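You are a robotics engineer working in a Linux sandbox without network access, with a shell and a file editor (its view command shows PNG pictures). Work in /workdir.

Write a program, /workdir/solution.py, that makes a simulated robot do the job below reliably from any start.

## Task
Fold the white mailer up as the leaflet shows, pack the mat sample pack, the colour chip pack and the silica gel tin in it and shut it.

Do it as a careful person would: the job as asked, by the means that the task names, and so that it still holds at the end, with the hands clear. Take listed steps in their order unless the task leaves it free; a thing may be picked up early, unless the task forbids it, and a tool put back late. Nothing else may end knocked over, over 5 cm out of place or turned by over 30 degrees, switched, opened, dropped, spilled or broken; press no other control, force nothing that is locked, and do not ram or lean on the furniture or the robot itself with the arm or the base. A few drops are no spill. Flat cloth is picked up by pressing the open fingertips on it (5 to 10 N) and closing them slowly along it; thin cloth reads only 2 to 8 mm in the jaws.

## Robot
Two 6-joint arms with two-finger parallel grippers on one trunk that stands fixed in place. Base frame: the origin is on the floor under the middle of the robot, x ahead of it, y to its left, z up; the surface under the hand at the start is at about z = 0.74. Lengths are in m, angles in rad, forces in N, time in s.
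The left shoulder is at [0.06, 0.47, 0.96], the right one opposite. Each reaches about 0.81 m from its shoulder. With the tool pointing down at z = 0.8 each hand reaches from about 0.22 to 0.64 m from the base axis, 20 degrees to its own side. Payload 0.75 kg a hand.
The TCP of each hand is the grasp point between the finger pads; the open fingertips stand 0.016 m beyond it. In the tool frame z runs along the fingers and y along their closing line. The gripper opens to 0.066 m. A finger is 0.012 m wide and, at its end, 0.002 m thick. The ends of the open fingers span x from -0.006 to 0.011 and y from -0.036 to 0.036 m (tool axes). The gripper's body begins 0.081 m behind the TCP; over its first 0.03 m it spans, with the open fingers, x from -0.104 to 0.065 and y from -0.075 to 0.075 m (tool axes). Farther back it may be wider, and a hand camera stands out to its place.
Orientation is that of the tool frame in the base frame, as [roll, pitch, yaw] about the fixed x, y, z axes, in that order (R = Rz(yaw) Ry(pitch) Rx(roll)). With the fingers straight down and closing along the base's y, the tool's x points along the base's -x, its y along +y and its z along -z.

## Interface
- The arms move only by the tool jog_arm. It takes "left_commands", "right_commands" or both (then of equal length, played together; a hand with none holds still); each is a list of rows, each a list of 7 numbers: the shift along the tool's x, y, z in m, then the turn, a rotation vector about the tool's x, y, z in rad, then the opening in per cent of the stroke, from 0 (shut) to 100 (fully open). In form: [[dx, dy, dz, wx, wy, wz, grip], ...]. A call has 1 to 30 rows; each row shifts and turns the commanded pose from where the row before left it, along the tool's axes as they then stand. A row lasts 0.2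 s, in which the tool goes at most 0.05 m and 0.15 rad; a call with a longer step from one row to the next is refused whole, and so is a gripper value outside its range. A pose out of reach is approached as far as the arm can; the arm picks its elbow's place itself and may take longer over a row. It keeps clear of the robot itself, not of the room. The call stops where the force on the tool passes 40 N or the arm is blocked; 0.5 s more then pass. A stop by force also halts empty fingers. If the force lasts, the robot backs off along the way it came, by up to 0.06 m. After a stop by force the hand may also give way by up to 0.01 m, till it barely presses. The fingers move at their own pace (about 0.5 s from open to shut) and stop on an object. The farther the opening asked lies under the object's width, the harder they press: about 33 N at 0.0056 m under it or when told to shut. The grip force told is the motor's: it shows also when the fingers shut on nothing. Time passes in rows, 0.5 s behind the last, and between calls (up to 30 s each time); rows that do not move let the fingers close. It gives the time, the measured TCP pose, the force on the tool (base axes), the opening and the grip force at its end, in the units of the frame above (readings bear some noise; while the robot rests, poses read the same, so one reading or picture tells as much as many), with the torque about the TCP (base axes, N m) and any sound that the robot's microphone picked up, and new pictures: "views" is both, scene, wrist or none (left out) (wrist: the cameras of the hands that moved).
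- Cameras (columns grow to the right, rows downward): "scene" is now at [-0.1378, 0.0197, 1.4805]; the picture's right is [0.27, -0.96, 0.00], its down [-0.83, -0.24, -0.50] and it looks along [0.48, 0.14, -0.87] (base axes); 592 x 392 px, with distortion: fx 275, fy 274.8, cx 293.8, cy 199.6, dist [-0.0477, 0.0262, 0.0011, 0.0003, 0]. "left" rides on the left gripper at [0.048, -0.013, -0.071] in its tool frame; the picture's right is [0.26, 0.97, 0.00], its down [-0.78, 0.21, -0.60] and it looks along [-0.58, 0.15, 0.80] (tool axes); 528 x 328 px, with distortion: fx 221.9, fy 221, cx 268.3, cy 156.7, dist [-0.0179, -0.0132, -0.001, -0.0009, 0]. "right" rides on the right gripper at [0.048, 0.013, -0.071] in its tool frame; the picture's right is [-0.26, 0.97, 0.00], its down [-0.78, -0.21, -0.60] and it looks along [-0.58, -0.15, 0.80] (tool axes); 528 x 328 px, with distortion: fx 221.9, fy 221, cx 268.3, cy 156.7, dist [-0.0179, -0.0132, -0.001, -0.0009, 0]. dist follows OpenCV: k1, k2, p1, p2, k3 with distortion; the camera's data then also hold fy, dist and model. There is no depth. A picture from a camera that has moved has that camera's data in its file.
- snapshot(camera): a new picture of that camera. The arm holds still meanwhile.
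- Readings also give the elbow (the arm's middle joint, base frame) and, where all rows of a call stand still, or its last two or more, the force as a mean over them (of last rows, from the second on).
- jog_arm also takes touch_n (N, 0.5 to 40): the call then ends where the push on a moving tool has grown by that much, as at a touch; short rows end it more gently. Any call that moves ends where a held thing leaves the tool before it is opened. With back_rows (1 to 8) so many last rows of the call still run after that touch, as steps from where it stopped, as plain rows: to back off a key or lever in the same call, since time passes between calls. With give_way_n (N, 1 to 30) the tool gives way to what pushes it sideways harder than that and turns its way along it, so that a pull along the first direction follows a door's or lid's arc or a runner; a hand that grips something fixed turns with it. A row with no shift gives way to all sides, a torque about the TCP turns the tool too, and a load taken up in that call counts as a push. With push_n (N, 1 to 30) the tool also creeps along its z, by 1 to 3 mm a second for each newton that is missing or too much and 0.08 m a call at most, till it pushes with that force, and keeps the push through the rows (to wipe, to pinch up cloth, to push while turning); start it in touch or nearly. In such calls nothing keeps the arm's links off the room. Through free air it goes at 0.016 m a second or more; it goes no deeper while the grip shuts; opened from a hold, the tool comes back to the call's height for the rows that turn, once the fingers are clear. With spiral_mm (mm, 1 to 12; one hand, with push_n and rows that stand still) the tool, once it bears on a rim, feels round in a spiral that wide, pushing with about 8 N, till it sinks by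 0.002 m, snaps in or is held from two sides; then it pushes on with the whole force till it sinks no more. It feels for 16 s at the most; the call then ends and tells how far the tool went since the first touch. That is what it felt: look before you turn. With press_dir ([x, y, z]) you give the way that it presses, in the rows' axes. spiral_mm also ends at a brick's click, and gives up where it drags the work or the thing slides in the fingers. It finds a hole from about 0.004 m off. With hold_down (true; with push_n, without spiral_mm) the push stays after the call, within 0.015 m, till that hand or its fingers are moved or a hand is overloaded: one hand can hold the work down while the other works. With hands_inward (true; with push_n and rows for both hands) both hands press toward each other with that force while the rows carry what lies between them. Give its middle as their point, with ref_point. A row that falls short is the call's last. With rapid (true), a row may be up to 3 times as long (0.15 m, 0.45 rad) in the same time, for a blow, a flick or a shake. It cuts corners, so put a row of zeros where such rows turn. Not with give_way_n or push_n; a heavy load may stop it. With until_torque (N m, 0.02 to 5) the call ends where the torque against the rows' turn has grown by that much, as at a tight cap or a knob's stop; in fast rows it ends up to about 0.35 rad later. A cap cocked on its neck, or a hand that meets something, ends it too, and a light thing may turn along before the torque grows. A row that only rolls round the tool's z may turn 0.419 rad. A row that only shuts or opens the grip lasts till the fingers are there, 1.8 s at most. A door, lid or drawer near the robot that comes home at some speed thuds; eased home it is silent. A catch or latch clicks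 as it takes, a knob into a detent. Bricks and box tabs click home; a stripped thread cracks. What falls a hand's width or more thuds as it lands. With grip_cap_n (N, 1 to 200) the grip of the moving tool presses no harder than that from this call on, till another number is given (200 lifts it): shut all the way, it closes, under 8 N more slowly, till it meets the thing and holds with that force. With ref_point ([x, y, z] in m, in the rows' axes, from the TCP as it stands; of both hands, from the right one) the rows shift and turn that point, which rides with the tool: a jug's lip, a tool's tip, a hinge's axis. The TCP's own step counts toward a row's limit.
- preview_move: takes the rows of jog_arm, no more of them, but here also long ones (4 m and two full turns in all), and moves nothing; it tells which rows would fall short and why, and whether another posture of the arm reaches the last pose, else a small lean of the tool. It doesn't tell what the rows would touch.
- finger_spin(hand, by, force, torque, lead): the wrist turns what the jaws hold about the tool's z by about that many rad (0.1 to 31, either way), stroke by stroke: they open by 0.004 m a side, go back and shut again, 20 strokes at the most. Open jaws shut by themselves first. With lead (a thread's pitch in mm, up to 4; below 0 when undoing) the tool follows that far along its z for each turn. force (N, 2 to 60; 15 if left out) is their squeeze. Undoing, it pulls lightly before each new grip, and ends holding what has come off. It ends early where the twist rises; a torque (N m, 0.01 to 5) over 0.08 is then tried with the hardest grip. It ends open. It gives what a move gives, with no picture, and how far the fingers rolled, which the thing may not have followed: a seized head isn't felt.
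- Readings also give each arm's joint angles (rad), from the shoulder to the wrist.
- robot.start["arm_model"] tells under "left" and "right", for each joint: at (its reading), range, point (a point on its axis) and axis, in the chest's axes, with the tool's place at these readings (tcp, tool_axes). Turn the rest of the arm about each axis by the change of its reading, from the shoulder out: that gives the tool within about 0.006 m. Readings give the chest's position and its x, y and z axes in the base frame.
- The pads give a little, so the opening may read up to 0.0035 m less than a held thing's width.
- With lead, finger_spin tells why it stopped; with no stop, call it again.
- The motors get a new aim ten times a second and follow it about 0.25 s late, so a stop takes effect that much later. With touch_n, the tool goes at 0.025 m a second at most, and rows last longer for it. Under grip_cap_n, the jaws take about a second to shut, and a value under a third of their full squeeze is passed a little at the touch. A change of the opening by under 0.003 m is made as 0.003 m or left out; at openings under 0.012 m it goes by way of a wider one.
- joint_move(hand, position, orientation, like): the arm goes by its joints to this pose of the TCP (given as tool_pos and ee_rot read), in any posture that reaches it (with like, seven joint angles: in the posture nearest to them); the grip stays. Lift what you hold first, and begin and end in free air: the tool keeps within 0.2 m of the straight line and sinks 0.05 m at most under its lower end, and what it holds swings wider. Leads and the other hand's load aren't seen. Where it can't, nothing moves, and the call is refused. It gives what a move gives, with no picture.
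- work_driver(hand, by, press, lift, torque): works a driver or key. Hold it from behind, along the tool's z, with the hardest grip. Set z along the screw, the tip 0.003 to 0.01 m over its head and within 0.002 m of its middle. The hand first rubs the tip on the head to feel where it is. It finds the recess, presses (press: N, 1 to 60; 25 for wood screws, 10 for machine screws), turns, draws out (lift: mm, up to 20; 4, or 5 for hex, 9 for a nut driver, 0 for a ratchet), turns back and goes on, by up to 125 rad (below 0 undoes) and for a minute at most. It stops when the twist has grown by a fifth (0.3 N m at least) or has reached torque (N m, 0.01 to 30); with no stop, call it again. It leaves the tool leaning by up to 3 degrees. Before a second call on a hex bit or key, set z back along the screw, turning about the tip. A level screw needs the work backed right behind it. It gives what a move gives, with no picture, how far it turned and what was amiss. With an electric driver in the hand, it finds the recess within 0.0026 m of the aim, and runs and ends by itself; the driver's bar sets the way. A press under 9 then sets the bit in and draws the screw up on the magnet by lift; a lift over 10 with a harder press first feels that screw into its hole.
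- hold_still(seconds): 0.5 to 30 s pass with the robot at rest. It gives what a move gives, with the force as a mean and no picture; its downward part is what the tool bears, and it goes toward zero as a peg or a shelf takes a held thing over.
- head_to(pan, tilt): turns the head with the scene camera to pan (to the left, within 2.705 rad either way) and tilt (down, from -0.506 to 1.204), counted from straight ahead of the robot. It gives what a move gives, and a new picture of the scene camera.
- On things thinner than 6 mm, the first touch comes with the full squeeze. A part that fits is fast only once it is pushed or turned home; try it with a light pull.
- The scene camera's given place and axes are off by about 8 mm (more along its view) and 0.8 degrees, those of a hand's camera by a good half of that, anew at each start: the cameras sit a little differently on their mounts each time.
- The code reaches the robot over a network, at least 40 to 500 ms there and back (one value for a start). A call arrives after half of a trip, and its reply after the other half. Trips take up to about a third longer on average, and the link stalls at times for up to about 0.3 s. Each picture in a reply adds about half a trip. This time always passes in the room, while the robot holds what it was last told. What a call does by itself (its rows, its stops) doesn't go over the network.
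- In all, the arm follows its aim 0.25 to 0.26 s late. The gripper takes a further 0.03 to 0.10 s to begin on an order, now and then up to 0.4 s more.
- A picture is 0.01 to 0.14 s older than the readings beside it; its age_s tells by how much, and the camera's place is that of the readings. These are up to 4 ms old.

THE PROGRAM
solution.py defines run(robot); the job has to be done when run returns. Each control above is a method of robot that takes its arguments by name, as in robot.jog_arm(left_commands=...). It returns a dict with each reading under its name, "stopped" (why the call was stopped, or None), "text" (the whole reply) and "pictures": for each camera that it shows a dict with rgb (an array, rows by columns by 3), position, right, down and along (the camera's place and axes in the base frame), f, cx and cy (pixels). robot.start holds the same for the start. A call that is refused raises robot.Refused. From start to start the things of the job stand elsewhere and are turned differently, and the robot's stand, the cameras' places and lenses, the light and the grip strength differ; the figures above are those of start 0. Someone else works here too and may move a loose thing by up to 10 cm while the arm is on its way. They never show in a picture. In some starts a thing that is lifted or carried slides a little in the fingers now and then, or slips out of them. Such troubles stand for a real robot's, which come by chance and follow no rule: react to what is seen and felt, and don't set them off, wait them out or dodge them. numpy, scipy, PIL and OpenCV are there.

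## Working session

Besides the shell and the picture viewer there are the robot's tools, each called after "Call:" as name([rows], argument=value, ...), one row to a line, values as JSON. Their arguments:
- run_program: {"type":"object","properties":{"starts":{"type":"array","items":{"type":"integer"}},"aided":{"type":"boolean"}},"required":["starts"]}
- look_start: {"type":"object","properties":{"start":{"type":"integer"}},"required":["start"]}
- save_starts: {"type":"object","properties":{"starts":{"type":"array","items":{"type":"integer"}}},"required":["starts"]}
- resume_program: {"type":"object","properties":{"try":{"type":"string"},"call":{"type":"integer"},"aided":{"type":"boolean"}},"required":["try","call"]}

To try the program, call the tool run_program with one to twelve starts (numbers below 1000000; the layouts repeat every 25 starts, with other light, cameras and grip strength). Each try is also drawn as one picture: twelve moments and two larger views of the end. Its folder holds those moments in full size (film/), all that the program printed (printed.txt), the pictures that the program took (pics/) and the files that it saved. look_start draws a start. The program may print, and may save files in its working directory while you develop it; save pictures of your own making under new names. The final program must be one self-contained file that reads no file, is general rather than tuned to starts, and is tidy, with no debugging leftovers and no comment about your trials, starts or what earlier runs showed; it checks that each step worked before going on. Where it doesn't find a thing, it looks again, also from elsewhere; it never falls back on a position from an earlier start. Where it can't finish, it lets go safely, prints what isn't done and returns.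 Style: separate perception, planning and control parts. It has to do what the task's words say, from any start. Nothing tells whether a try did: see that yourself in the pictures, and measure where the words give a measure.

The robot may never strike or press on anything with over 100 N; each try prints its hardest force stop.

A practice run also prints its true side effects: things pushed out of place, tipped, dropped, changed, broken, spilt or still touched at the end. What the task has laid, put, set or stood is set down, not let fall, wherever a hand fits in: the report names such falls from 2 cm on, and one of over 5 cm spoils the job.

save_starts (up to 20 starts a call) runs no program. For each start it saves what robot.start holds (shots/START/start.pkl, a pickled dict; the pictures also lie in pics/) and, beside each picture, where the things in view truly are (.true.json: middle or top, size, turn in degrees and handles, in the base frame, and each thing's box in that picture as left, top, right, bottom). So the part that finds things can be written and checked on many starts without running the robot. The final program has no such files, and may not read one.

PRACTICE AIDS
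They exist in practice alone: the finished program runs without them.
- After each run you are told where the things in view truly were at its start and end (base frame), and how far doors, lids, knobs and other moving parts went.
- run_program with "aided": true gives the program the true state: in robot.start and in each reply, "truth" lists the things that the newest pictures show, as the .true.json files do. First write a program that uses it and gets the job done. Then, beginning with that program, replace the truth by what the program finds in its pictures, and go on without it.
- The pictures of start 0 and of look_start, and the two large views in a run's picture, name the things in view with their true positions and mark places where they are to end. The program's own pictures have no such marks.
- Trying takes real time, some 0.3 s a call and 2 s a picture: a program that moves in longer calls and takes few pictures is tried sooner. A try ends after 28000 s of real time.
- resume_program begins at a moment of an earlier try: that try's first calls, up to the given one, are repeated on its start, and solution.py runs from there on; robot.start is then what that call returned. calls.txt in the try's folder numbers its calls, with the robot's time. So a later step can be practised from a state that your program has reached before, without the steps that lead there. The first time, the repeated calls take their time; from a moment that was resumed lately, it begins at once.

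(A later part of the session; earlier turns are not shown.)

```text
truly, at the start (base frame, m): white mailer middle [0.364, -0.024, 0.741], turned -20.0 degrees; mat sample pack middle [0.386, -0.34, 0.748], turned -8.0 degrees; white mailer inside top [0.365, -0.021, 0.743], turned -20.0 degrees; colour chip pack middle [0.227, 0.161, 0.748], turned 173.0 degrees; silica gel tin middle [0.252, 0.241, 0.748], turned -155.0 degrees; white mailer front wall middle [0.335, -0.102, 0.741], turned to 0.0 degrees (shut 90.0, open 0.0); white mailer right front ear middle [0.447, -0.141, 0.741], turned to -0.0 degrees (shut 90.0, open 0.0); white mailer left front ear middle [0.225, -0.061, 0.741], turned to -0.0 degrees (shut 90.0, open 0.0); white mailer left lid wing middle [0.317, 0.168, 0.741], turned to 0.0 degrees (shut 90.0, open 0.0); white mailer lid middle [0.42, 0.13, 0.741], turned to -0.0 degrees (shut 90.0, open 0.0); white mailer tuck flap middle [0.446, 0.203, 0.741], turned to -0.0 degrees (shut 90.0, open 0.0); white mailer right outer wall middle [0.485, -0.068, 0.741], turned to -0.0 degrees (shut 90.0, open 0.0); white mailer left outer wall middle [0.242, 0.02, 0.741], turned to -0.0 degrees (shut 90.0, open 0.0); white mailer left back ear middle [0.28, 0.093, 0.741], turned to 0.0 degrees (shut 90.0, open 0.0); white mailer back wall middle [0.392, 0.054, 0.741], turned to -0.0 degrees (shut 90.0, open 0.0); white mailer right wall top middle [0.517, -0.08, 0.741], turned to 0.0 degrees (shut 90.0, open 0.0)
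truly, at the end (base frame, m): white mailer right wall top middle [0.421, -0.102, 0.802], turned to 91.5 degrees (shut 90.0, open 0.0); white mailer left wall top middle [0.415, 0.089, 0.802], turned to 93.1 degrees (shut 90.0, open 0.0); white mailer right inner wall middle [0.421, -0.098, 0.772], turned to 87.8 degrees (shut 90.0, open 0.0); white mailer left front ear middle [0.385, 0.088, 0.771], turned to 89.4 degrees (shut 90.0, open 0.0); white mailer left outer wall middle [0.415, 0.092, 0.772], turned to 89.6 degrees (shut 90.0, open 0.0); white mailer left lid wing middle [0.416, 0.081, 0.778], turned to 89.0 degrees (shut 90.0, open 0.0)
truly, parts that move: white mailer front wall turns from 90 (shut) to 0 (open) degrees: 0 at the start, 0 to 146.5 on the way, 89.2 at the end; white mailer right front ear turns from 90 (shut) to 0 (open) degrees: -0 at the start, -27.9 to 133.6 on the way, 89.4 at the end; white mailer left front ear turns from 90 (shut) to 0 (open) degrees: -0 at the start, -27.9 to 135.1 on the way, 89.4 at the end; white mailer left lid wing turns from 90 (shut) to 0 (open) degrees: 0 at the start, -0.7 to 97.3 on the way, 89 at the end; white mailer lid turns from 90 (shut) to 0 (open) degrees: -0 at the start, -62.9 to 91.4 on the way, 91.4 at the end; white mailer tuck flap turns from 90 (shut) to 0 (open) degrees: -0 at the start, -0 to 123.1 on the way, 88.2 at the end; white mailer right outer wall turns from 90 (shut) to 0 (open) degrees: -0 at the start, -0.1 to 90.4 on the way, 89.5 at the end; white mailer left outer wall turns from 90 (shut) to 0 (open) degrees: -0 at the start, -0.2 to 90.4 on the way, 89.6 at the end
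Could not raise the back wall: the right hand does not reach all the way.

start 313: the program ran to its end; ended at 1929 s after 1097 calls; force stops 0; side effects: none; picture: runs/139_start313/film.png
truly, at the start (base frame, m): white mailer middle [0.304, 0.121, 0.741], turned -56.0 degrees; mat sample pack middle [0.415, -0.188, 0.748], turned 44.0 degrees; white mailer inside top [0.307, 0.123, 0.743], turned -56.0 degrees; colour chip pack middle [0.279, 0.522, 0.748], turned 142.0 degrees; silica gel tin middle [0.474, 0.408, 0.748], turned -151.0 degrees; white mailer right front ear middle [0.303, -0.022, 0.741], turned to -0.0 degrees (shut 90.0, open 0.0); white mailer front wall middle [0.236, 0.075, 0.741], turned to -0.0 degrees (shut 90.0, open 0.0); white mailer right outer wall middle [0.377, 0.014, 0.741], turned to -0.0 degrees (shut 90.0, open 0.0); white mailer right wall top middle [0.396, -0.014, 0.741], turned to 0.0 degrees (shut 90.0, open 0.0); white mailer right inner wall middle [0.414, -0.041, 0.741], turned to 0.0 degrees (shut 90.0, open 0.0); white mailer right back ear middle [0.438, 0.069, 0.741], turned to 0.0 degrees (shut 90.0, open 0.0); white mailer left lid wing middle [0.379, 0.304, 0.741], turned to 0.0 degrees (shut 90.0, open 0.0); white mailer back wall middle [0.373, 0.168, 0.741], turned to -0.0 degrees (shut 90.0, open 0.0); white mailer left back ear middle [0.305, 0.265, 0.741], turned to 0.0 degrees (shut 90.0, open 0.0); white mailer left outer wall middle [0.232, 0.228, 0.741], turned to -0.0 degrees (shut 90.0, open 0.0); white mailer tuck flap middle [0.504, 0.257, 0.741], turned to -0.0 degrees (shut 90.0, open 0.0)
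truly, at the end (base frame, m): white mailer right wall top middle [0.417, -0.111, 0.802], turned to 93.3 degrees (shut 90.0, open 0.0); white mailer right inner wall middle [0.417, -0.107, 0.772], turned to 86.0 degrees (shut 90.0, open 0.0); white mailer left wall top middle [0.418, 0.079, 0.802], turned to 90.8 degrees (shut 90.0, open 0.0); white mailer left front ear middle [0.388, 0.08, 0.771], turned to 89.4 degrees (shut 90.0, open 0.0); white mailer left outer wall middle [0.418, 0.083, 0.772], turned to 89.5 degrees (shut 90.0, open 0.0); white mailer left lid wing middle [0.419, 0.072, 0.778], turned to 88.9 degrees (shut 90.0, open 0.0)
truly, parts that move: white mailer right front ear turns from 90 (shut) to 0 (open) degrees: -0 at the start, -20.9 to 142.6 on the way, 89.5 at the end; white mailer front wall turns from 90 (shut) to 0 (open) degrees: -0 at the start, -0 to 143.9 on the way, 89.2 at the end; white mailer right outer wall turns from 90 (shut) to 0 (open) degrees: -0 at the start, -0.1 to 90.4 on the way, 89.6 at the end; white mailer right wall top turns from 90 (shut) to 0 (open) degrees: 0 at the start, -0.3 to 98.6 on the way, 93.3 at the end; white mailer right inner wall turns from 90 (shut) to 0 (open) degrees: 0 at the start, 0 to 107.4 on the way, 86 at the end; white mailer right back ear turns from 90 (shut) to 0 (open) degrees: 0 at the start, -34.9 to 138.2 on the way, 89.5 at the end; white mailer left lid wing turns from 90 (shut) to 0 (open) degrees: 0 at the start, -0.1 to 96 on the way, 88.9 at the end; white mailer back wall turns from 90 (shut) to 0 (open) degrees: -0 at the start, -0.2 to 149.8 on the way, 91.2 at the end

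start 315: the program ran to its end; ended at 1963 s after 1095 calls; force stops 0; side effects: none; picture: runs/139_start315/film.png
truly, at the start (base frame, m): white mailer middle [0.388, 0.041, 0.741], turned -66.0 degrees; mat sample pack middle [0.534, -0.23, 0.748], turned -137.0 degrees; white mailer inside top [0.392, 0.043, 0.743], turned -66.0 degrees; colour chip pack middle [0.456, 0.432, 0.748], turned 26.0 degrees; silica gel tin middle [0.631, 0.436, 0.748], turned 129.0 degrees; white mailer right front ear middle [0.362, -0.1, 0.741], turned to -0.0 degrees (shut 90.0, open 0.0); white mailer left inner wall middle [0.308, 0.221, 0.741], turned to 0.0 degrees (shut 90.0, open 0.0); white mailer front wall middle [0.313, 0.008, 0.741], turned to -0.0 degrees (shut 90.0, open 0.0); white mailer right outer wall middle [0.441, -0.076, 0.741], turned to -0.0 degrees (shut 90.0, open 0.0); white mailer left wall top middle [0.322, 0.19, 0.741], turned to 0.0 degrees (shut 90.0, open 0.0); white mailer right wall top middle [0.455, -0.107, 0.741], turned to 0.0 degrees (shut 90.0, open 0.0); white mailer left outer wall middle [0.336, 0.159, 0.741], turned to -0.0 degrees (shut 90.0, open 0.0); white mailer left back ear middle [0.415, 0.183, 0.741], turned to 0.0 degrees (shut 90.0, open 0.0); white mailer right inner wall middle [0.469, -0.138, 0.741], turned to 0.0 degrees (shut 90.0, open 0.0); white mailer right back ear middle [0.511, -0.033, 0.741], turned to 0.0 degrees (shut 90.0, open 0.0); white mailer left lid wing middle [0.494, 0.209, 0.741], turned to 0.0 degrees (shut 90.0, open 0.0)
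truly, at the end (base frame, m): white mailer right wall top middle [0.418, -0.11, 0.802], turned to 93.7 degrees (shut 90.0, open 0.0); white mailer right outer wall middle [0.418, -0.113, 0.772], turned to 89.6 degrees (shut 90.0, open 0.0); white mailer right inner wall middle [0.418, -0.106, 0.772], turned to 85.7 degrees (shut 90.0, open 0.0); white mailer left wall top middle [0.422, 0.08, 0.803], turned to 85.6 degrees (shut 90.0, open 0.0); white mailer left front ear middle [0.392, 0.081, 0.771], turned to 89.5 degrees (shut 90.0, open 0.0); white mailer left outer wall middle [0.422, 0.084, 0.772], turned to 89.6 degrees (shut 90.0, open 0.0); white mailer left inner wall middle [0.422, 0.077, 0.773], turned to 93.8 degrees (shut 90.0, open 0.0); white mailer left lid wing middle [0.423, 0.073, 0.778], turned to 88.9 degrees (shut 90.0, open 0.0)
truly, parts that move: white mailer right front ear turns from 90 (shut) to 0 (open) degrees: -0 at the start, -26.1 to 139.2 on the way, 89.5 at the end; white mailer left inner wall turns from 90 (shut) to 0 (open) degrees: 0 at the start, 0 to 110 on the way, 93.8 at the end; white mailer front wall turns from 90 (shut) to 0 (open) degrees: -0 at the start, -0 to 145.7 on the way, 89.2 at the end; white mailer right outer wall turns from 90 (shut) to 0 (open) degrees: -0 at the start, -0.1 to 90.4 on the way, 89.6 at the end; white mailer left wall top turns from 90 (shut) to 0 (open) degrees: 0 at the start, 0 to 97.7 on the way, 85.6 at the end; white mailer right wall top turns from 90 (shut) to 0 (open) degrees: 0 at the start, -0.2 to 98.4 on the way, 93.7 at the end; white mailer left outer wall turns from 90 (shut) to 0 (open) degrees: -0 at the start, -0.2 to 90.4 on the way, 89.6 at the end; white mailer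 left back ear turns from 90 (shut) to 0 (open) degrees: 0 at the start, -28.6 to 131.5 on the way, 89.5 at the end
Could not raise the back wall: the right hand does not reach all the way.

start 316: the program ran to its end; ended at 2404 s after 1240 calls; force stops 1, the hardest at 40 N; side effects: none; picture: runs/139_start316/film.png
truly, at the start (base frame, m): white mailer middle [0.43, -0.067, 0.741], turned 120.0 degrees; mat sample pack middle [0.508, -0.347, 0.748], turned 46.0 degrees; white mailer inside top [0.426, -0.069, 0.743], turned 120.0 degrees; colour chip pack middle [0.353, 0.383, 0.748], turned -41.0 degrees; silica gel tin middle [0.471, 0.176, 0.748], turned -32.0 degrees; white mailer right inner wall middle [0.331, 0.103, 0.741], turned to 0.0 degrees (shut 90.0, open 0.0); white mailer right wall top middle [0.348, 0.074, 0.741], turned to 0.0 degrees (shut 90.0, open 0.0); white mailer back wall middle [0.358, -0.108, 0.741], turned to -0.0 degrees (shut 90.0, open 0.0); white mailer lid middle [0.288, -0.149, 0.741], turned to -0.0 degrees (shut 90.0, open 0.0); white mailer right front ear middle [0.441, 0.076, 0.741], turned to -0.0 degrees (shut 90.0, open 0.0); white mailer right outer wall middle [0.365, 0.045, 0.741], turned to -0.0 degrees (shut 90.0, open 0.0); white mailer left lid wing middle [0.343, -0.244, 0.741], turned to 0.0 degrees (shut 90.0, open 0.0); white mailer left back ear middle [0.419, -0.21, 0.741], turned to 0.0 degrees (shut 90.0, open 0.0); white mailer tuck flap middle [0.22, -0.188, 0.741], turned to -0.0 degrees (shut 90.0, open 0.0); white mailer right lid wing middle [0.232, -0.055, 0.741], turned to 0.0 degrees (shut 90.0, open 0.0); white mailer right back ear middle [0.3, -0.006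, 0.741], turned to 0.0 degrees (shut 90.0, open 0.0)
truly, at the end (base frame, m): white mailer right wall top middle [0.418, -0.104, 0.803], turned to 89.5 degrees (shut 90.0, open 0.0); white mailer left wall top middle [0.424, 0.087, 0.803], turned to 82.9 degrees (shut 90.0, open 0.0); white mailer right outer wall middle [0.418, -0.107, 0.772], turned to 89.5 degrees (shut 90.0, open 0.0); white mailer right inner wall middle [0.418, -0.1, 0.773], turned to 89.9 degrees (shut 90.0, open 0.0); white mailer left front ear middle [0.394, 0.087, 0.771], turned to 89.5 degrees (shut 90.0, open 0.0); white mailer left outer wall middle [0.424, 0.09, 0.772], turned to 89.6 degrees (shut 90.0, open 0.0); white mailer left inner wall middle [0.424, 0.083, 0.773], turned to 96.4 degrees (shut 90.0, open 0.0); white mailer left lid wing middle [0.425, 0.079, 0.778], turned to 88.9 degrees (shut 90.0, open 0.0)
truly, parts that move: white mailer right inner wall turns from 90 (shut) to 0 (open) degrees: 0 at the start, 0 to 109.8 on the way, 89.9 at the end; white mailer right wall top turns from 90 (shut) to 0 (open) degrees: 0 at the start, -0.1 to 98.4 on the way, 89.5 at the end; white mailer back wall turns from 90 (shut) to 0 (open) degrees: -0 at the start, -0.4 to 148.2 on the way, 91.1 at the end; white mailer lid turns from 90 (shut) to 0 (open) degrees: -0 at the start, -61.6 to 91.5 on the way, 91.5 at the end; white mailer right front ear turns from 90 (shut) to 0 (open) degrees: -0 at the start, -22.3 to 139 on the way, 89.4 at the end; white mailer right outer wall turns from 90 (shut) to 0 (open) degrees: -0 at the start, -0.1 to 90.4 on the way, 89.5 at the end; white mailer left lid wing turns from 90 (shut) to 0 (open) degrees: 0 at the start, -0.5 to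 96.6 on the way, 88.9 at the end; white mailer left back ear turns from 90 (shut) to 0 (open) degrees: 0 at the start, -27.9 to 139.4 on the way, 89.5 at the end
Could not slide the mailer to its place: a move ended early: stopped in row 10 (right hand): the force on the tool passed its limit at 40 N (the readings are from after the stop); the commanded pose is now the measured one.
Could not pack the colour chip pack: the colour chip pack is not where it was.
Could not pack the silica gel tin: a move ended early: stopped in row 15 (left hand): the held thing left the tool; the commanded pose is now the measured one.

start 317: the program ran to its end; ended at 2020 s after 1204 calls; force stops 0; side effects: none; picture: runs/139_start317/film.png
truly, at the start (base frame, m): white mailer middle [0.343, 0.16, 0.741], turned -74.0 degrees; mat sample pack middle [0.351, -0.203, 0.748], turned -24.0 degrees; white mailer inside top [0.347, 0.161, 0.743], turned -74.0 degrees; colour chip pack middle [0.501, 0.464, 0.748], turned -104.0 degrees; silica gel tin middle [0.612, 0.362, 0.748], turned -10.0 degrees; white mailer right front ear middle [0.297, 0.024, 0.741], turned to -0.0 degrees (shut 90.0, open 0.0); white mailer right outer wall middle [0.378, 0.036, 0.741], turned to -0.0 degrees (shut 90.0, open 0.0); white mailer right wall top middle [0.388, 0.003, 0.741], turned to 0.0 degrees (shut 90.0, open 0.0); white mailer right inner wall middle [0.397, -0.029, 0.741], turned to 0.0 degrees (shut 90.0, open 0.0); white mailer front wall middle [0.264, 0.137, 0.741], turned to -0.0 degrees (shut 90.0, open 0.0); white mailer right back ear middle [0.454, 0.069, 0.741], turned to 0.0 degrees (shut 90.0, open 0.0); white mailer back wall middle [0.423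, 0.183, 0.741], turned to -0.0 degrees (shut 90.0, open 0.0); white mailer left front ear middle [0.233, 0.251, 0.741], turned to -0.0 degrees (shut 90.0, open 0.0); white mailer left back ear middle [0.39, 0.296, 0.741], turned to 0.0 degrees (shut 90.0, open 0.0); white mailer left inner wall middle [0.29, 0.349, 0.741], turned to 0.0 degrees (shut 90.0, open 0.0); white mailer left lid wing middle [0.472, 0.31, 0.741], turned to 0.0 degrees (shut 90.0, open 0.0)
truly, at the end (base frame, m): white mailer right wall top middle [0.433, -0.106, 0.803], turned to 89.6 degrees (shut 90.0, open 0.0); white mailer left wall top middle [0.426, 0.084, 0.803], turned to 82.7 degrees (shut 90.0, open 0.0); white mailer right outer wall middle [0.433, -0.11, 0.772], turned to 89.5 degrees (shut 90.0, open 0.0); white mailer left front ear middle [0.396, 0.083, 0.771], turned to 89.5 degrees (shut 90.0, open 0.0); white mailer right inner wall middle [0.433, -0.103, 0.773], turned to 89.7 degrees (shut 90.0, open 0.0); white mailer left outer wall middle [0.426, 0.087, 0.772], turned to 89.6 degrees (shut 90.0, open 0.0); white mailer left inner wall middle [0.426, 0.08, 0.773], turned to 96.6 degrees (shut 90.0, open 0.0); white mailer left lid wing middle [0.428, 0.076, 0.778], turned to 89.0 degrees (shut 90.0, open 0.0)
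truly, parts that move: white mailer right front ear turns from 90 (shut) to 0 (open) degrees: -0 at the start, -27.2 to 135.7 on the way, 89.4 at the end; white mailer right outer wall turns from 90 (shut) to 0 (open) degrees: -0 at the start, -0.2 to 90.4 on the way, 89.5 at the end; white mailer right wall top turns from 90 (shut) to 0 (open) degrees: 0 at the start, 0 to 98.4 on the way, 89.6 at the end; white mailer right inner wall turns from 90 (shut) to 0 (open) degrees: 0 at the start, 0 to 107.2 on the way, 89.7 at the end; white mailer front wall turns from 90 (shut) to 0 (open) degrees: -0 at the start, -0 to 146.1 on the way, 89.2 at the end; white mailer right back ear turns from 90 (shut) to 0 (open) degrees: 0 at the start, -27.8 to 139.2 on the way, 89.5 at the end; white mailer back wall turns from 90 (shut) to 0 (open) degrees: -0 at the start, -0.4 to 147.9 on the way, 91.2 at the end; white mailer left front ear turns from 90 (shut) to 0 (open) degrees: -0 at the start, -27.2 to 128.4 on the way, 89.5 at the end
Could not pack the mat sample pack: a move ended early: stopped in row 11 (right hand): the held thing left the tool; the commanded pose is now the measured one.

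start 319: the program ran to its end; ended at 2152 s after 1104 calls; force stops 0; side effects: none; picture: runs/139_start319/film.png
truly, at the start (base frame, m): white mailer middle [0.326, 0.087, 0.741], turned -80.0 degrees; mat sample pack middle [0.456, -0.218, 0.748], turned 65.0 degrees; white mailer inside top [0.33, 0.088, 0.743], turned -80.0 degrees; colour chip pack middle [0.255, 0.383, 0.748], turned -162.0 degrees; silica gel tin middle [0.454, 0.344, 0.748], turned 165.0 degrees; white mailer right front ear middle [0.267, -0.044, 0.741], turned to -0.0 degrees (shut 90.0, open 0.0); white mailer front wall middle [0.244, 0.072, 0.741], turned to 0.0 degrees (shut 90.0, open 0.0); white mailer right outer wall middle [0.349, -0.04, 0.741], turned to -0.0 degrees (shut 90.0, open 0.0); white mailer right wall top middle [0.355, -0.073, 0.741], turned to 0.0 degrees (shut 90.0, open 0.0); white mailer right inner wall middle [0.361, -0.106, 0.741], turned to 0.0 degrees (shut 90.0, open 0.0); white mailer right back ear middle [0.427, -0.014, 0.741], turned to 0.0 degrees (shut 90.0, open 0.0); white mailer back wall middle [0.408, 0.102, 0.741], turned to -0.0 degrees (shut 90.0, open 0.0); white mailer left front ear middle [0.224, 0.188, 0.741], turned to -0.0 degrees (shut 90.0, open 0.0); white mailer left outer wall middle [0.302, 0.214, 0.741], turned to -0.0 degrees (shut 90.0, open 0.0); white mailer left lid wing middle [0.468, 0.225, 0.741], turned to 0.0 degrees (shut 90.0, open 0.0); white mailer left back ear middle [0.385, 0.218, 0.741], turned to 0.0 degrees (shut 90.0, open 0.0)
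truly, at the end (base frame, m): white mailer right wall top middle [0.408, -0.1, 0.803], turned to 81.5 degrees (shut 90.0, open 0.0); white mailer left wall top middle [0.408, 0.091, 0.803], turned to 88.8 degrees (shut 90.0, open 0.0); white mailer right outer wall middle [0.408, -0.103, 0.772], turned to 89.6 degrees (shut 90.0, open 0.0); white mailer left front ear middle [0.378, 0.091, 0.771], turned to 89.4 degrees (shut 90.0, open 0.0); white mailer right inner wall middle [0.408, -0.096, 0.774], turned to 97.7 degrees (shut 90.0, open 0.0); white mailer left outer wall middle [0.408, 0.094, 0.772], turned to 89.5 degrees (shut 90.0, open 0.0); white mailer left inner wall middle [0.408, 0.087, 0.773], turned to 90.5 degrees (shut 90.0, open 0.0); white mailer left lid wing middle [0.409, 0.083, 0.778], turned to 89.0 degrees (shut 90.0, open 0.0)
truly, parts that move: white mailer right front ear turns from 90 (shut) to 0 (open) degrees: -0 at the start, -21.2 to 137.9 on the way, 89.5 at the end; white mailer front wall turns from 90 (shut) to 0 (open) degrees: 0 at the start, 0 to 144 on the way, 89.2 at the end; white mailer right outer wall turns from 90 (shut) to 0 (open) degrees: -0 at the start, -0.2 to 90.4 on the way, 89.6 at the end; white mailer right wall top turns from 90 (shut) to 0 (open) degrees: 0 at the start, 0 to 98.3 on the way, 81.5 at the end; white mailer right inner wall turns from 90 (shut) to 0 (open) degrees: 0 at the start, 0 to 107.6 on the way, 97.7 at the end; white mailer right back ear turns from 90 (shut) to 0 (open) degrees: 0 at the start, -31.3 to 144.5 on the way, 89.5 at the end; white mailer back wall turns from 90 (shut) to 0 (open) degrees: -0 at the start, -0.4 to 148.9 on the way, 91.1 at the end; white mailer left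 front ear turns from 90 (shut) to 0 (open) degrees: -0 at the start, -21.2 to 132.7 on the way, 89.4 at the end
```

```bash
cd /workdir && sh s2.sh 12
```

```text
## 139_start202 slide 49,171,231,343; raise back 324,362,402
 330 the right hand does not reach all the way raise_back:2208 reach:2155 travel:1672 [429,-1,-84,t0] B=39 F=86 FE+=-9 FE-=-9 i+=16 i-=16 w+=7
final [418,-10,-90,t0] B=91 F=89 lid=91 tuck=88 w+=89 w-=89 tops 92 90 [-1  7 11  0] [-3  6 27  0] [-7  8 43  0]
## 139_start300 start L 122,148; raise front 275,312,352; raise back 386,426,466
 392 the right hand does not reach all the way raise_back:2208 reach:2155 travel:1672 [430,4,-84,t0] B=39 F=88 FE+=-13 FE-=-13 i+=16 i-=16 w+=6
final [410,-1,-92,t0] B=91 F=89 lid=91 tuck=88 w+=89 w-=89 tops 93 91 [ 2  3 11  0] [ 0  3 27  0] [-5  3 43  0]
## 139_start301 slide 50,63,80,93,215,275
 69  in row 17 (left hand): 40 N :2064 [460,-69,-10,t0] 
final [425,-10,-86,t0] B=91 F=89 lid=92 tuck=88 w+=89 w-=89 tops 94 90 [-3  4 11  0] [-7  0 27  0] [-11   6  43   0]
## 139_start303 slide 51,64,77,90,156,442; start R 175,205,233; raise front 333,368,408
final [414,1,-90,t0] B=91 F=89 lid=91 tuck=88 w+=89 w-=89 tops 93 89 [-2 -2 11  0] [ 0  0 27  0] [ 1 -3 43  0]
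## 139_start307 set aside mat 50,59,74
 54 the mat sample pack cannot be gripped where it lies set_aside:1977 pick_up:1915 [354,41,-92,t0] 
final [410,9,-86,t0] B=91 F=89 lid=91 tuck=88 w+=89 w-=89 tops 84 84 [-5  2 11  0] [-7  4 27  0] [-12   3  43   0]
## 139_start309 slide 65,217,236,299,865; start R 130,159; raise front 317,352,389; bend lid back 846,884
 853 the right hand does not reach all the way swing_lid:2312 travel:1672 [426,-2,-85,t0] B=88 BE+=80 F=88 FE+=81 i+=16 w+=6
final [427,-4,-87,t0] B=91 F=89 lid=92 tuck=88 w+=89 w-=89 tops 92 81 [ 1  6 11  0] [ 5  7 27  0] [ 4  6 43  0]
## 139_start312 slide 49,62,184,245,393; raise front 263,298,338; raise back 374,414,457
 380 the right hand does not reach all the way raise_back:2208 reach:2155 travel:1672 [422,3,-83,t0] B=37 F=87 FE+=-13 FE-=-13 i+=16 i-=16 w+=6
final [418,-7,-88,t0] B=91 F=89 lid=91 tuck=88 w+=89 w-=89 tops 92 93 [ 2 -2 11  0] [ 2 -4 27  0] [ 0 -4 43  0]
## 139_start313 
final [417,-16,-90,t0] B=91 F=89 lid=91 tuck=88 w+=89 w-=89 tops 93 91 [ 2 -1 11  0] [ 4  1 27  0] [ 4  0 43  0]
## 139_start315 raise back 273,313,353
 279 the right hand does not reach all the way raise_back:2208 reach:2155 travel:1672 [423,10,-83,t0] B=40 F=87 FE+=-12 FE-=-12 i+=16 i-=15 w+=5
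final [420,-15,-91,t0] B=91 F=89 lid=91 tuck=88 w+=89 w-=89 tops 94 86 [-2  3 11  0] [-21   1  27   0] [-20   4  43   0]
## 139_start316 slide 52,65,78,95,108,234,294,978; pack chips 955,1000; pack tin 1025,1054
 84  in row 10 (right hand): 40 N :2064 [429,53,-154,t0] 
 MOVED 960 colour [353. 383. 748. -41. 0.] -> [353. 443. 748. -42. 0.]
 MOVED 961 colour [353. 443. 748. -42. 0.] -> [353. 474. 748. -41. 0.]
 961 the colour chip pack is not where it was put_in:1998 pick_up:1921 look_at_pack:1858 [414,-7,-89,t0] B=89 F=89 lid=-33 w+=6
 MOVED 962 colour [353. 474. 748. -41. 0.] -> [352. 483. 748. -41. 0.]
 1036  in row 15 (left hand): the held thing left the tool; _in:2002 carry:1944 [423,-2,-91,t0] B=89 F=89 lid=-33 w+=6
final [421,-9,-92,t0] B=91 F=89 lid=92 tuck=88 w+=89 w-=89 tops 90 83 [ 3  6 11  0] [ 7  7 27  0] [ 8  8 43  0]
## 139_start317 slide 35,157,177,239,334; raise front 257,294,354; pack mat 935,967
 949  in row 11 (right hand): the held thing left the tool; _in:2002 carry:1944 [425,-6,-89,t0] B=89 F=89 lid=-34 w+=6
final [429,-11,-88,t0] B=91 F=89 lid=91 tuck=88 w+=89 w-=89 tops 90 83 [ 6  7 11  0] [ 6  4 27  0] [10  8 43  0]
## 139_start319 slide 35,198,219,316
final [408,-4,-90,t0] B=91 F=89 lid=92 tuck=88 w+=89 w-=89 tops 82 89 [ 1  5 11  0] [ 0  2 27  0] [-1  4 43  0]
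```

```bash
cd /workdir; sed -n 577,800p src/e_job.py
```

```text
def hold_for_side(work, s):
    """Hold the base down with the open fingers of the far hand, astride the other side's wall."""
    work.park(HAND_AT[s])
    work.hold(HAND_AT[-s], (-93 * s, 3), sided(work.box, -s, 180, 93, -90, 13), 22, STROKE)


def turn_ears_in(work, s, walls):
    box, holder = work.box, HAND_AT[-s]
    if work.locked:
        hold_for_side(work, s)
    else:
        work.park(HAND_AT[s])
        work.hold(holder, (-45 * s, 0), sided(box, s, 30, 80, 90), 23)
    for wall in walls:
        stroke = ear_stroke(work.box, wall, s)
        reach(work, stroke)
        overbend(work, stroke, 15, [(50 * s, 0, 30), (60 * s, 0, 80)])
    work.release(holder, height=0.1)
    work.survey(work.box.folded({wall: box.folds[wall] - 7 for wall in ('front', 'back')}), box)


def square_walls(work, walls):
    """Nudge the front and back walls upright, so that a side wall will pass over their ears."""
    box, s = work.box, 1 if work.box.folds['outer-'] < 15 else -1
    hold_for_side(work, s)
    for wall in walls:
        if wall == 'front':
            stroke, leave = front_stroke(box, box.folds[wall] - 6, 93, 68, s), [(0, -15, 0), (0, -15, 60)]
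        else:
            stroke, leave = back_stroke(box, box.folds[wall] - 6, 90, s), [(0, 25, 0), (90 * s, 25, 0), (90 * s, 25, 50)]
        reach(work, stroke)
        work.hands.creep(stroke.hand, *[goal.but(push=0.4 * goal.push) for goal in stroke.goals])
        work.hands.wait(3)
        work.hands.go(stroke.hand, *[stroke.goals[-1].but(box.axes @ shift * MM, push=np.zeros(3)) for shift in leave],
                      pace=0.01)
    work.release(HAND_AT[-s], height=0.1)
    work.survey(box.folded(dict.fromkeys(walls, 88)), box)


def raise_side(work, s):
    box = work.box
    hold_for_side(work, s)
    stroke = raising_stroke(box, s)
    reach(work, stroke)
    overbend(work, stroke, 10, [(25 * s, 0, 5), (40 * s, 0, 40)])
    work.release(HAND_AT[-s], height=0.1)
    work.survey(box.folded(dict(zip(side_names(s), (50, 2, 19)))), box)


def roll_side(work, s):
    """Roll a raised side wall over, squeeze it flat, and draw it down until its tabs click into their slots."""
    box, hand, hands = work.box, HAND_AT[s], work.hands
    arm, clicks = work.arms[hand], hands.clicks
    hold_for_side(work, s)
    flat = Goal(box.at([94 * s, 0, 13]), sided(box, s, 180, 93, -90, 12), 0.0)
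    if box.folds['top' + MARK[s]] + box.folds['inner' + MARK[s]] < 130:
        stroke = rolling_stroke(box, s)
        reach(work, stroke)
        hands.creep(hand, *stroke.goals, pace=0.006)
    else:
        work.approach(hand, [flat.but(-back * flat.axes[:, 2], opening=0.06) for back in (0.08, 0.055, 0)])
    hands.go(HAND_AT[-s], work.arms[HAND_AT[-s]].goal.but(push=-UP * 7))
    for _ in range(3):
        if arm.opening > 14 * MM:
            hands.work(hand, flat.but(-0.006 * s * box.axes[:, 0], opening=0.03), flat, flat, grip_cap_n=33)
    flat = flat.but(tip=arm.pose[0])
    for squeeze in (15, 11, 8):
        if hands.clicks == clicks and 5 * MM < arm.opening < 14 * MM and arm.pose[0][2] > flat.tip[2] - 8 * MM:
            hands.work(hand, flat.but(push=-UP * 20), flat.but(push=-UP * 36), grip_cap_n=squeeze)
    eased = flat.but(tip=arm.pose[0])
    loose = eased.but(opening=0.03 if hands.clicks > clicks else STROKE)
    hands.work(hand, eased, grip_cap_n=200)
    inner_edge = box.local(arm.pose[0])[0] - 3.2 * s
    hands.work(hand, loose)
    hands.go(hand, loose.but(-0.07 * loose.axes[:, 2]), pace=0.012)
    if hands.clicks > clicks:
        work.locked.add(s)
        path = pressing(box.at([inner_edge, 0, 65]), sided(box, s, 180, 85, -90, 12))
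        hands.go(hand, path[0], path[0], path[0], path[1], pace=0.01)
        hands.settle(hand)
        hands.go(hand, path[2], pace=0.005)
        work.bear_down(30.0, hand)
        work.release(hand)
    work.release(HAND_AT[-s], height=0.1)
    shapes = [box.folded(dict(zip(side_names(s), folds))) for folds in ((88, 72, 105), (70, 50, 50))] + [box]
    work.survey(*([box.folded({'back': 89})] if s in work.locked else shapes))


# ------------------------------------------------------------------------------ the lid

def swing_lid(work, held, free, seconds):
    """While the left hand holds the box by its wall, bend the lid to one fold and let it go at another."""
    box, hands, holder = work.box, work.hands, work.arms['left']
    grip_wall(work, -1, 24)
    hands.work('left', holder.goal.but(tip=holder.pose[0], push=2 * box.axes[:, 0] - UP * 24))
    fold, aside = box.folds['lid'], box.axes[:, 0] * 0.09
    grip, way = on_lid(box, fold, STROKE), [on_lid(box, angle) for angle in spaced(fold, held, 6)]
    work.travel('right', grip.but(aside), grip, *way)
    hands.go('right', grip.but(aside), grip.but(aside), grip, pace=0.012)
    hands.work('right', on_lid(box, fold), grip_cap_n=200)
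    hands.go('right', *way, pace=0.01)
    hands.wait(seconds)
    hands.go('right', *[on_lid(box, angle) for angle in spaced(held, free, 6)], pace=0.01)
    work.box, grip = box.folded({'lid': free}), on_lid(box, free, STROKE)
    hands.work('right', grip)
    hands.go('right', grip.but(aside), pace=0.015)
    leave_wall(work, -1)
    work.survey(work.box, box)


def turn_wings_in(work):
    """Take both wings, turn them square to the lid, and bring the lid down so that they enter the box."""
    box, hands, lid = work.box, work.hands, work.box.folds['lid']

    def both(goals_at, **options):
        hands.move({HAND_AT[s]: goals_at(s) for s in (1, -1)}, **options)

    def way(s):
        wing = box.folds['wing' + MARK[s]]
        return ([on_wing(box, s, lid + (2 - lid) * share, wing + (98 - wing) * share).but(push=-UP * 3)
                 for share in spaced(0, 1, 1 / 14)]
                + [on_wing(box, s, fold, 98).but(push=-UP * 4) for fold in spaced(2, 58, 5)])

    grips = {s: on_wing(box, s, lid, box.folds['wing' + MARK[s]], 0.04) for s in (1, -1)}
    work.park('left')
    for s, grip in grips.items():
        above = grip.but(-0.05 * grip.axes[:, 2])
        work.travel(HAND_AT[s], above, grip, *way(s))
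        hands.go(HAND_AT[s], above, above)
        hands.settle(HAND_AT[s])
    both(lambda s: [grips[s]], pace=0.01)
    for s, grip in grips.items():
        hands.work(HAND_AT[s], grip.but(opening=0.0), grip_cap_n=200)
    both(way, pace=0.008)
    hands.wait(20)
    work.box = box.folded({'lid': 33, 'wing+': 87, 'wing-': 87})
    loose = {s: on_wing(box, s, 57, 93, 0.012) for s in (1, -1)}
    both(lambda s: [loose[s]] * 3)
    both(lambda s: [loose[s].but(-0.026 * loose[s].axes[:, 2] + box.axes @ shift * MM)
                    for shift in ((0, 0, 0), (45 * s, 0, 5), (60 * s, 0, 60))], pace=0.01)
    work.survey(work.box, box)


def hold_by_ridge(work):
    """Hold the box down with the left hand's open fingers on top of its side wall, outside the lid's way."""
    box = work.box
    work.park('right')
    on = Goal(box.at([-97, 0, 65.5]), sided(box, -1, 180, 54, 180), STROKE)
    work.approach('left', [on.but(UP * 0.03 - box.axes[:, 0] * 0.025), on.but(UP * 0.007), on.but(-UP * 0.002)])
    work.bear_down(25.0, 'left', inward=4.5 * box.axes[:, 0])


def leave_ridge(work):
    work.release('left', height=0.012)
    work.hands.go('left', work.arms['left'].goal.but(UP * 0.04 - work.box.axes[:, 0] * 0.03))


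def bend_tuck(work):
    box, hands = work.box, work.hands
    lid, tuck = box.folds['lid'] + 2, box.folds['tuck']
    hold_by_ridge(work)
    way = [on_tuck(box, lid + (50 - lid) * share, tuck + (92 - tuck) * share) for share in spaced(0, 1, 1 / 14)]
    grip = on_tuck(box, lid, tuck, 0.05)
    aside = grip.but(-0.05 * grip.axes[:, 2])
    work.travel('right', aside, grip, *way)
    hands.go('right', aside, aside, grip, pace=0.01)
    hands.work('right', grip.but(opening=0.0), grip_cap_n=200)
    hands.go('right', *way, pace=0.01)
    hands.wait(15)
    hands.go('right', on_tuck(box, 46, 75), on_tuck(box, 42, 60), pace=0.01)
    work.box, loose = box.folded({'lid': 39, 'tuck': 52}), on_tuck(box, 41, 55, 0.03)
    hands.work('right', loose)
    hands.go('right', loose.but(-0.05 * loose.axes[:, 2]), pace=0.012)
    leave_ridge(work)
    work.survey(work.box, box)


def lift_lid(work):
    """Open the lid again so far that the tuck flap can be curled in over the front wall."""
    box, hands = work.box, work.hands
    lid, tuck = box.folds['lid'], box.folds['tuck']
    hold_by_ridge(work)
    way = [astride_tuck(box, lid + (35 - lid) * share, tuck + (62 - tuck) * share) for share in spaced(0, 1, 1 / 12)]
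    grip = astride_tuck(box, lid, tuck, 0.028)
    work.approach('right', [grip.but(-back * grip.axes[:, 2]) for back in (0.05, 0.025, 0)], *way)
    hands.go('right', *way, pace=0.01)
    hands.wait(10)
    work.box, loose = box.folded({'lid': 37, 'tuck': 61}), astride_tuck(box, 37, 61, 0.028)
    hands.go('right', loose, loose, loose.but(-0.05 * loose.axes[:, 2]), pace=0.008)
    leave_ridge(work)
    work.survey(work.box, box)


def shut_lid(work):
    box, hands = work.box, work.hands
    hold_by_ridge(work)
    first, *way = shutting_goals(box)
    work.approach('right', [first.but(-back * first.axes[:, 2]) for back in (0.05, 0.012, 0)], *way)
    hands.creep('right', *way, pace=0.005)
    work.box = box.folded({'lid': 85, 'tuck': 96})
    hands.go('right', way[-1].but(tip=work.arms['right'].pose[0], push=-UP * 12))
    hands.wait(20)
    work.release('right')
    leave_ridge(work)
    work.survey(work.box, box.folded({'lid': 50, 'tuck': 72}))


def press_lid(work):
    work.park('left')
    path = pressing(work.box.at([0, -32, 64]), work.box.tool(150, 75, 0))
    work.approach('right', [path[0].but(UP * 0.03), *path])
    work.hands.go('right', *[path[-1].but(push=-UP * force) for force in (6, 12, 18)], pace=0.004)
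    work.hands.wait(25)
    work.release('right')
    work.survey(work.box.folded({'lid': 90, 'tuck': 92}))


# ======================================================================================
# The job
# ======================================================================================

PLACING = 'slide the mailer to its place'
```

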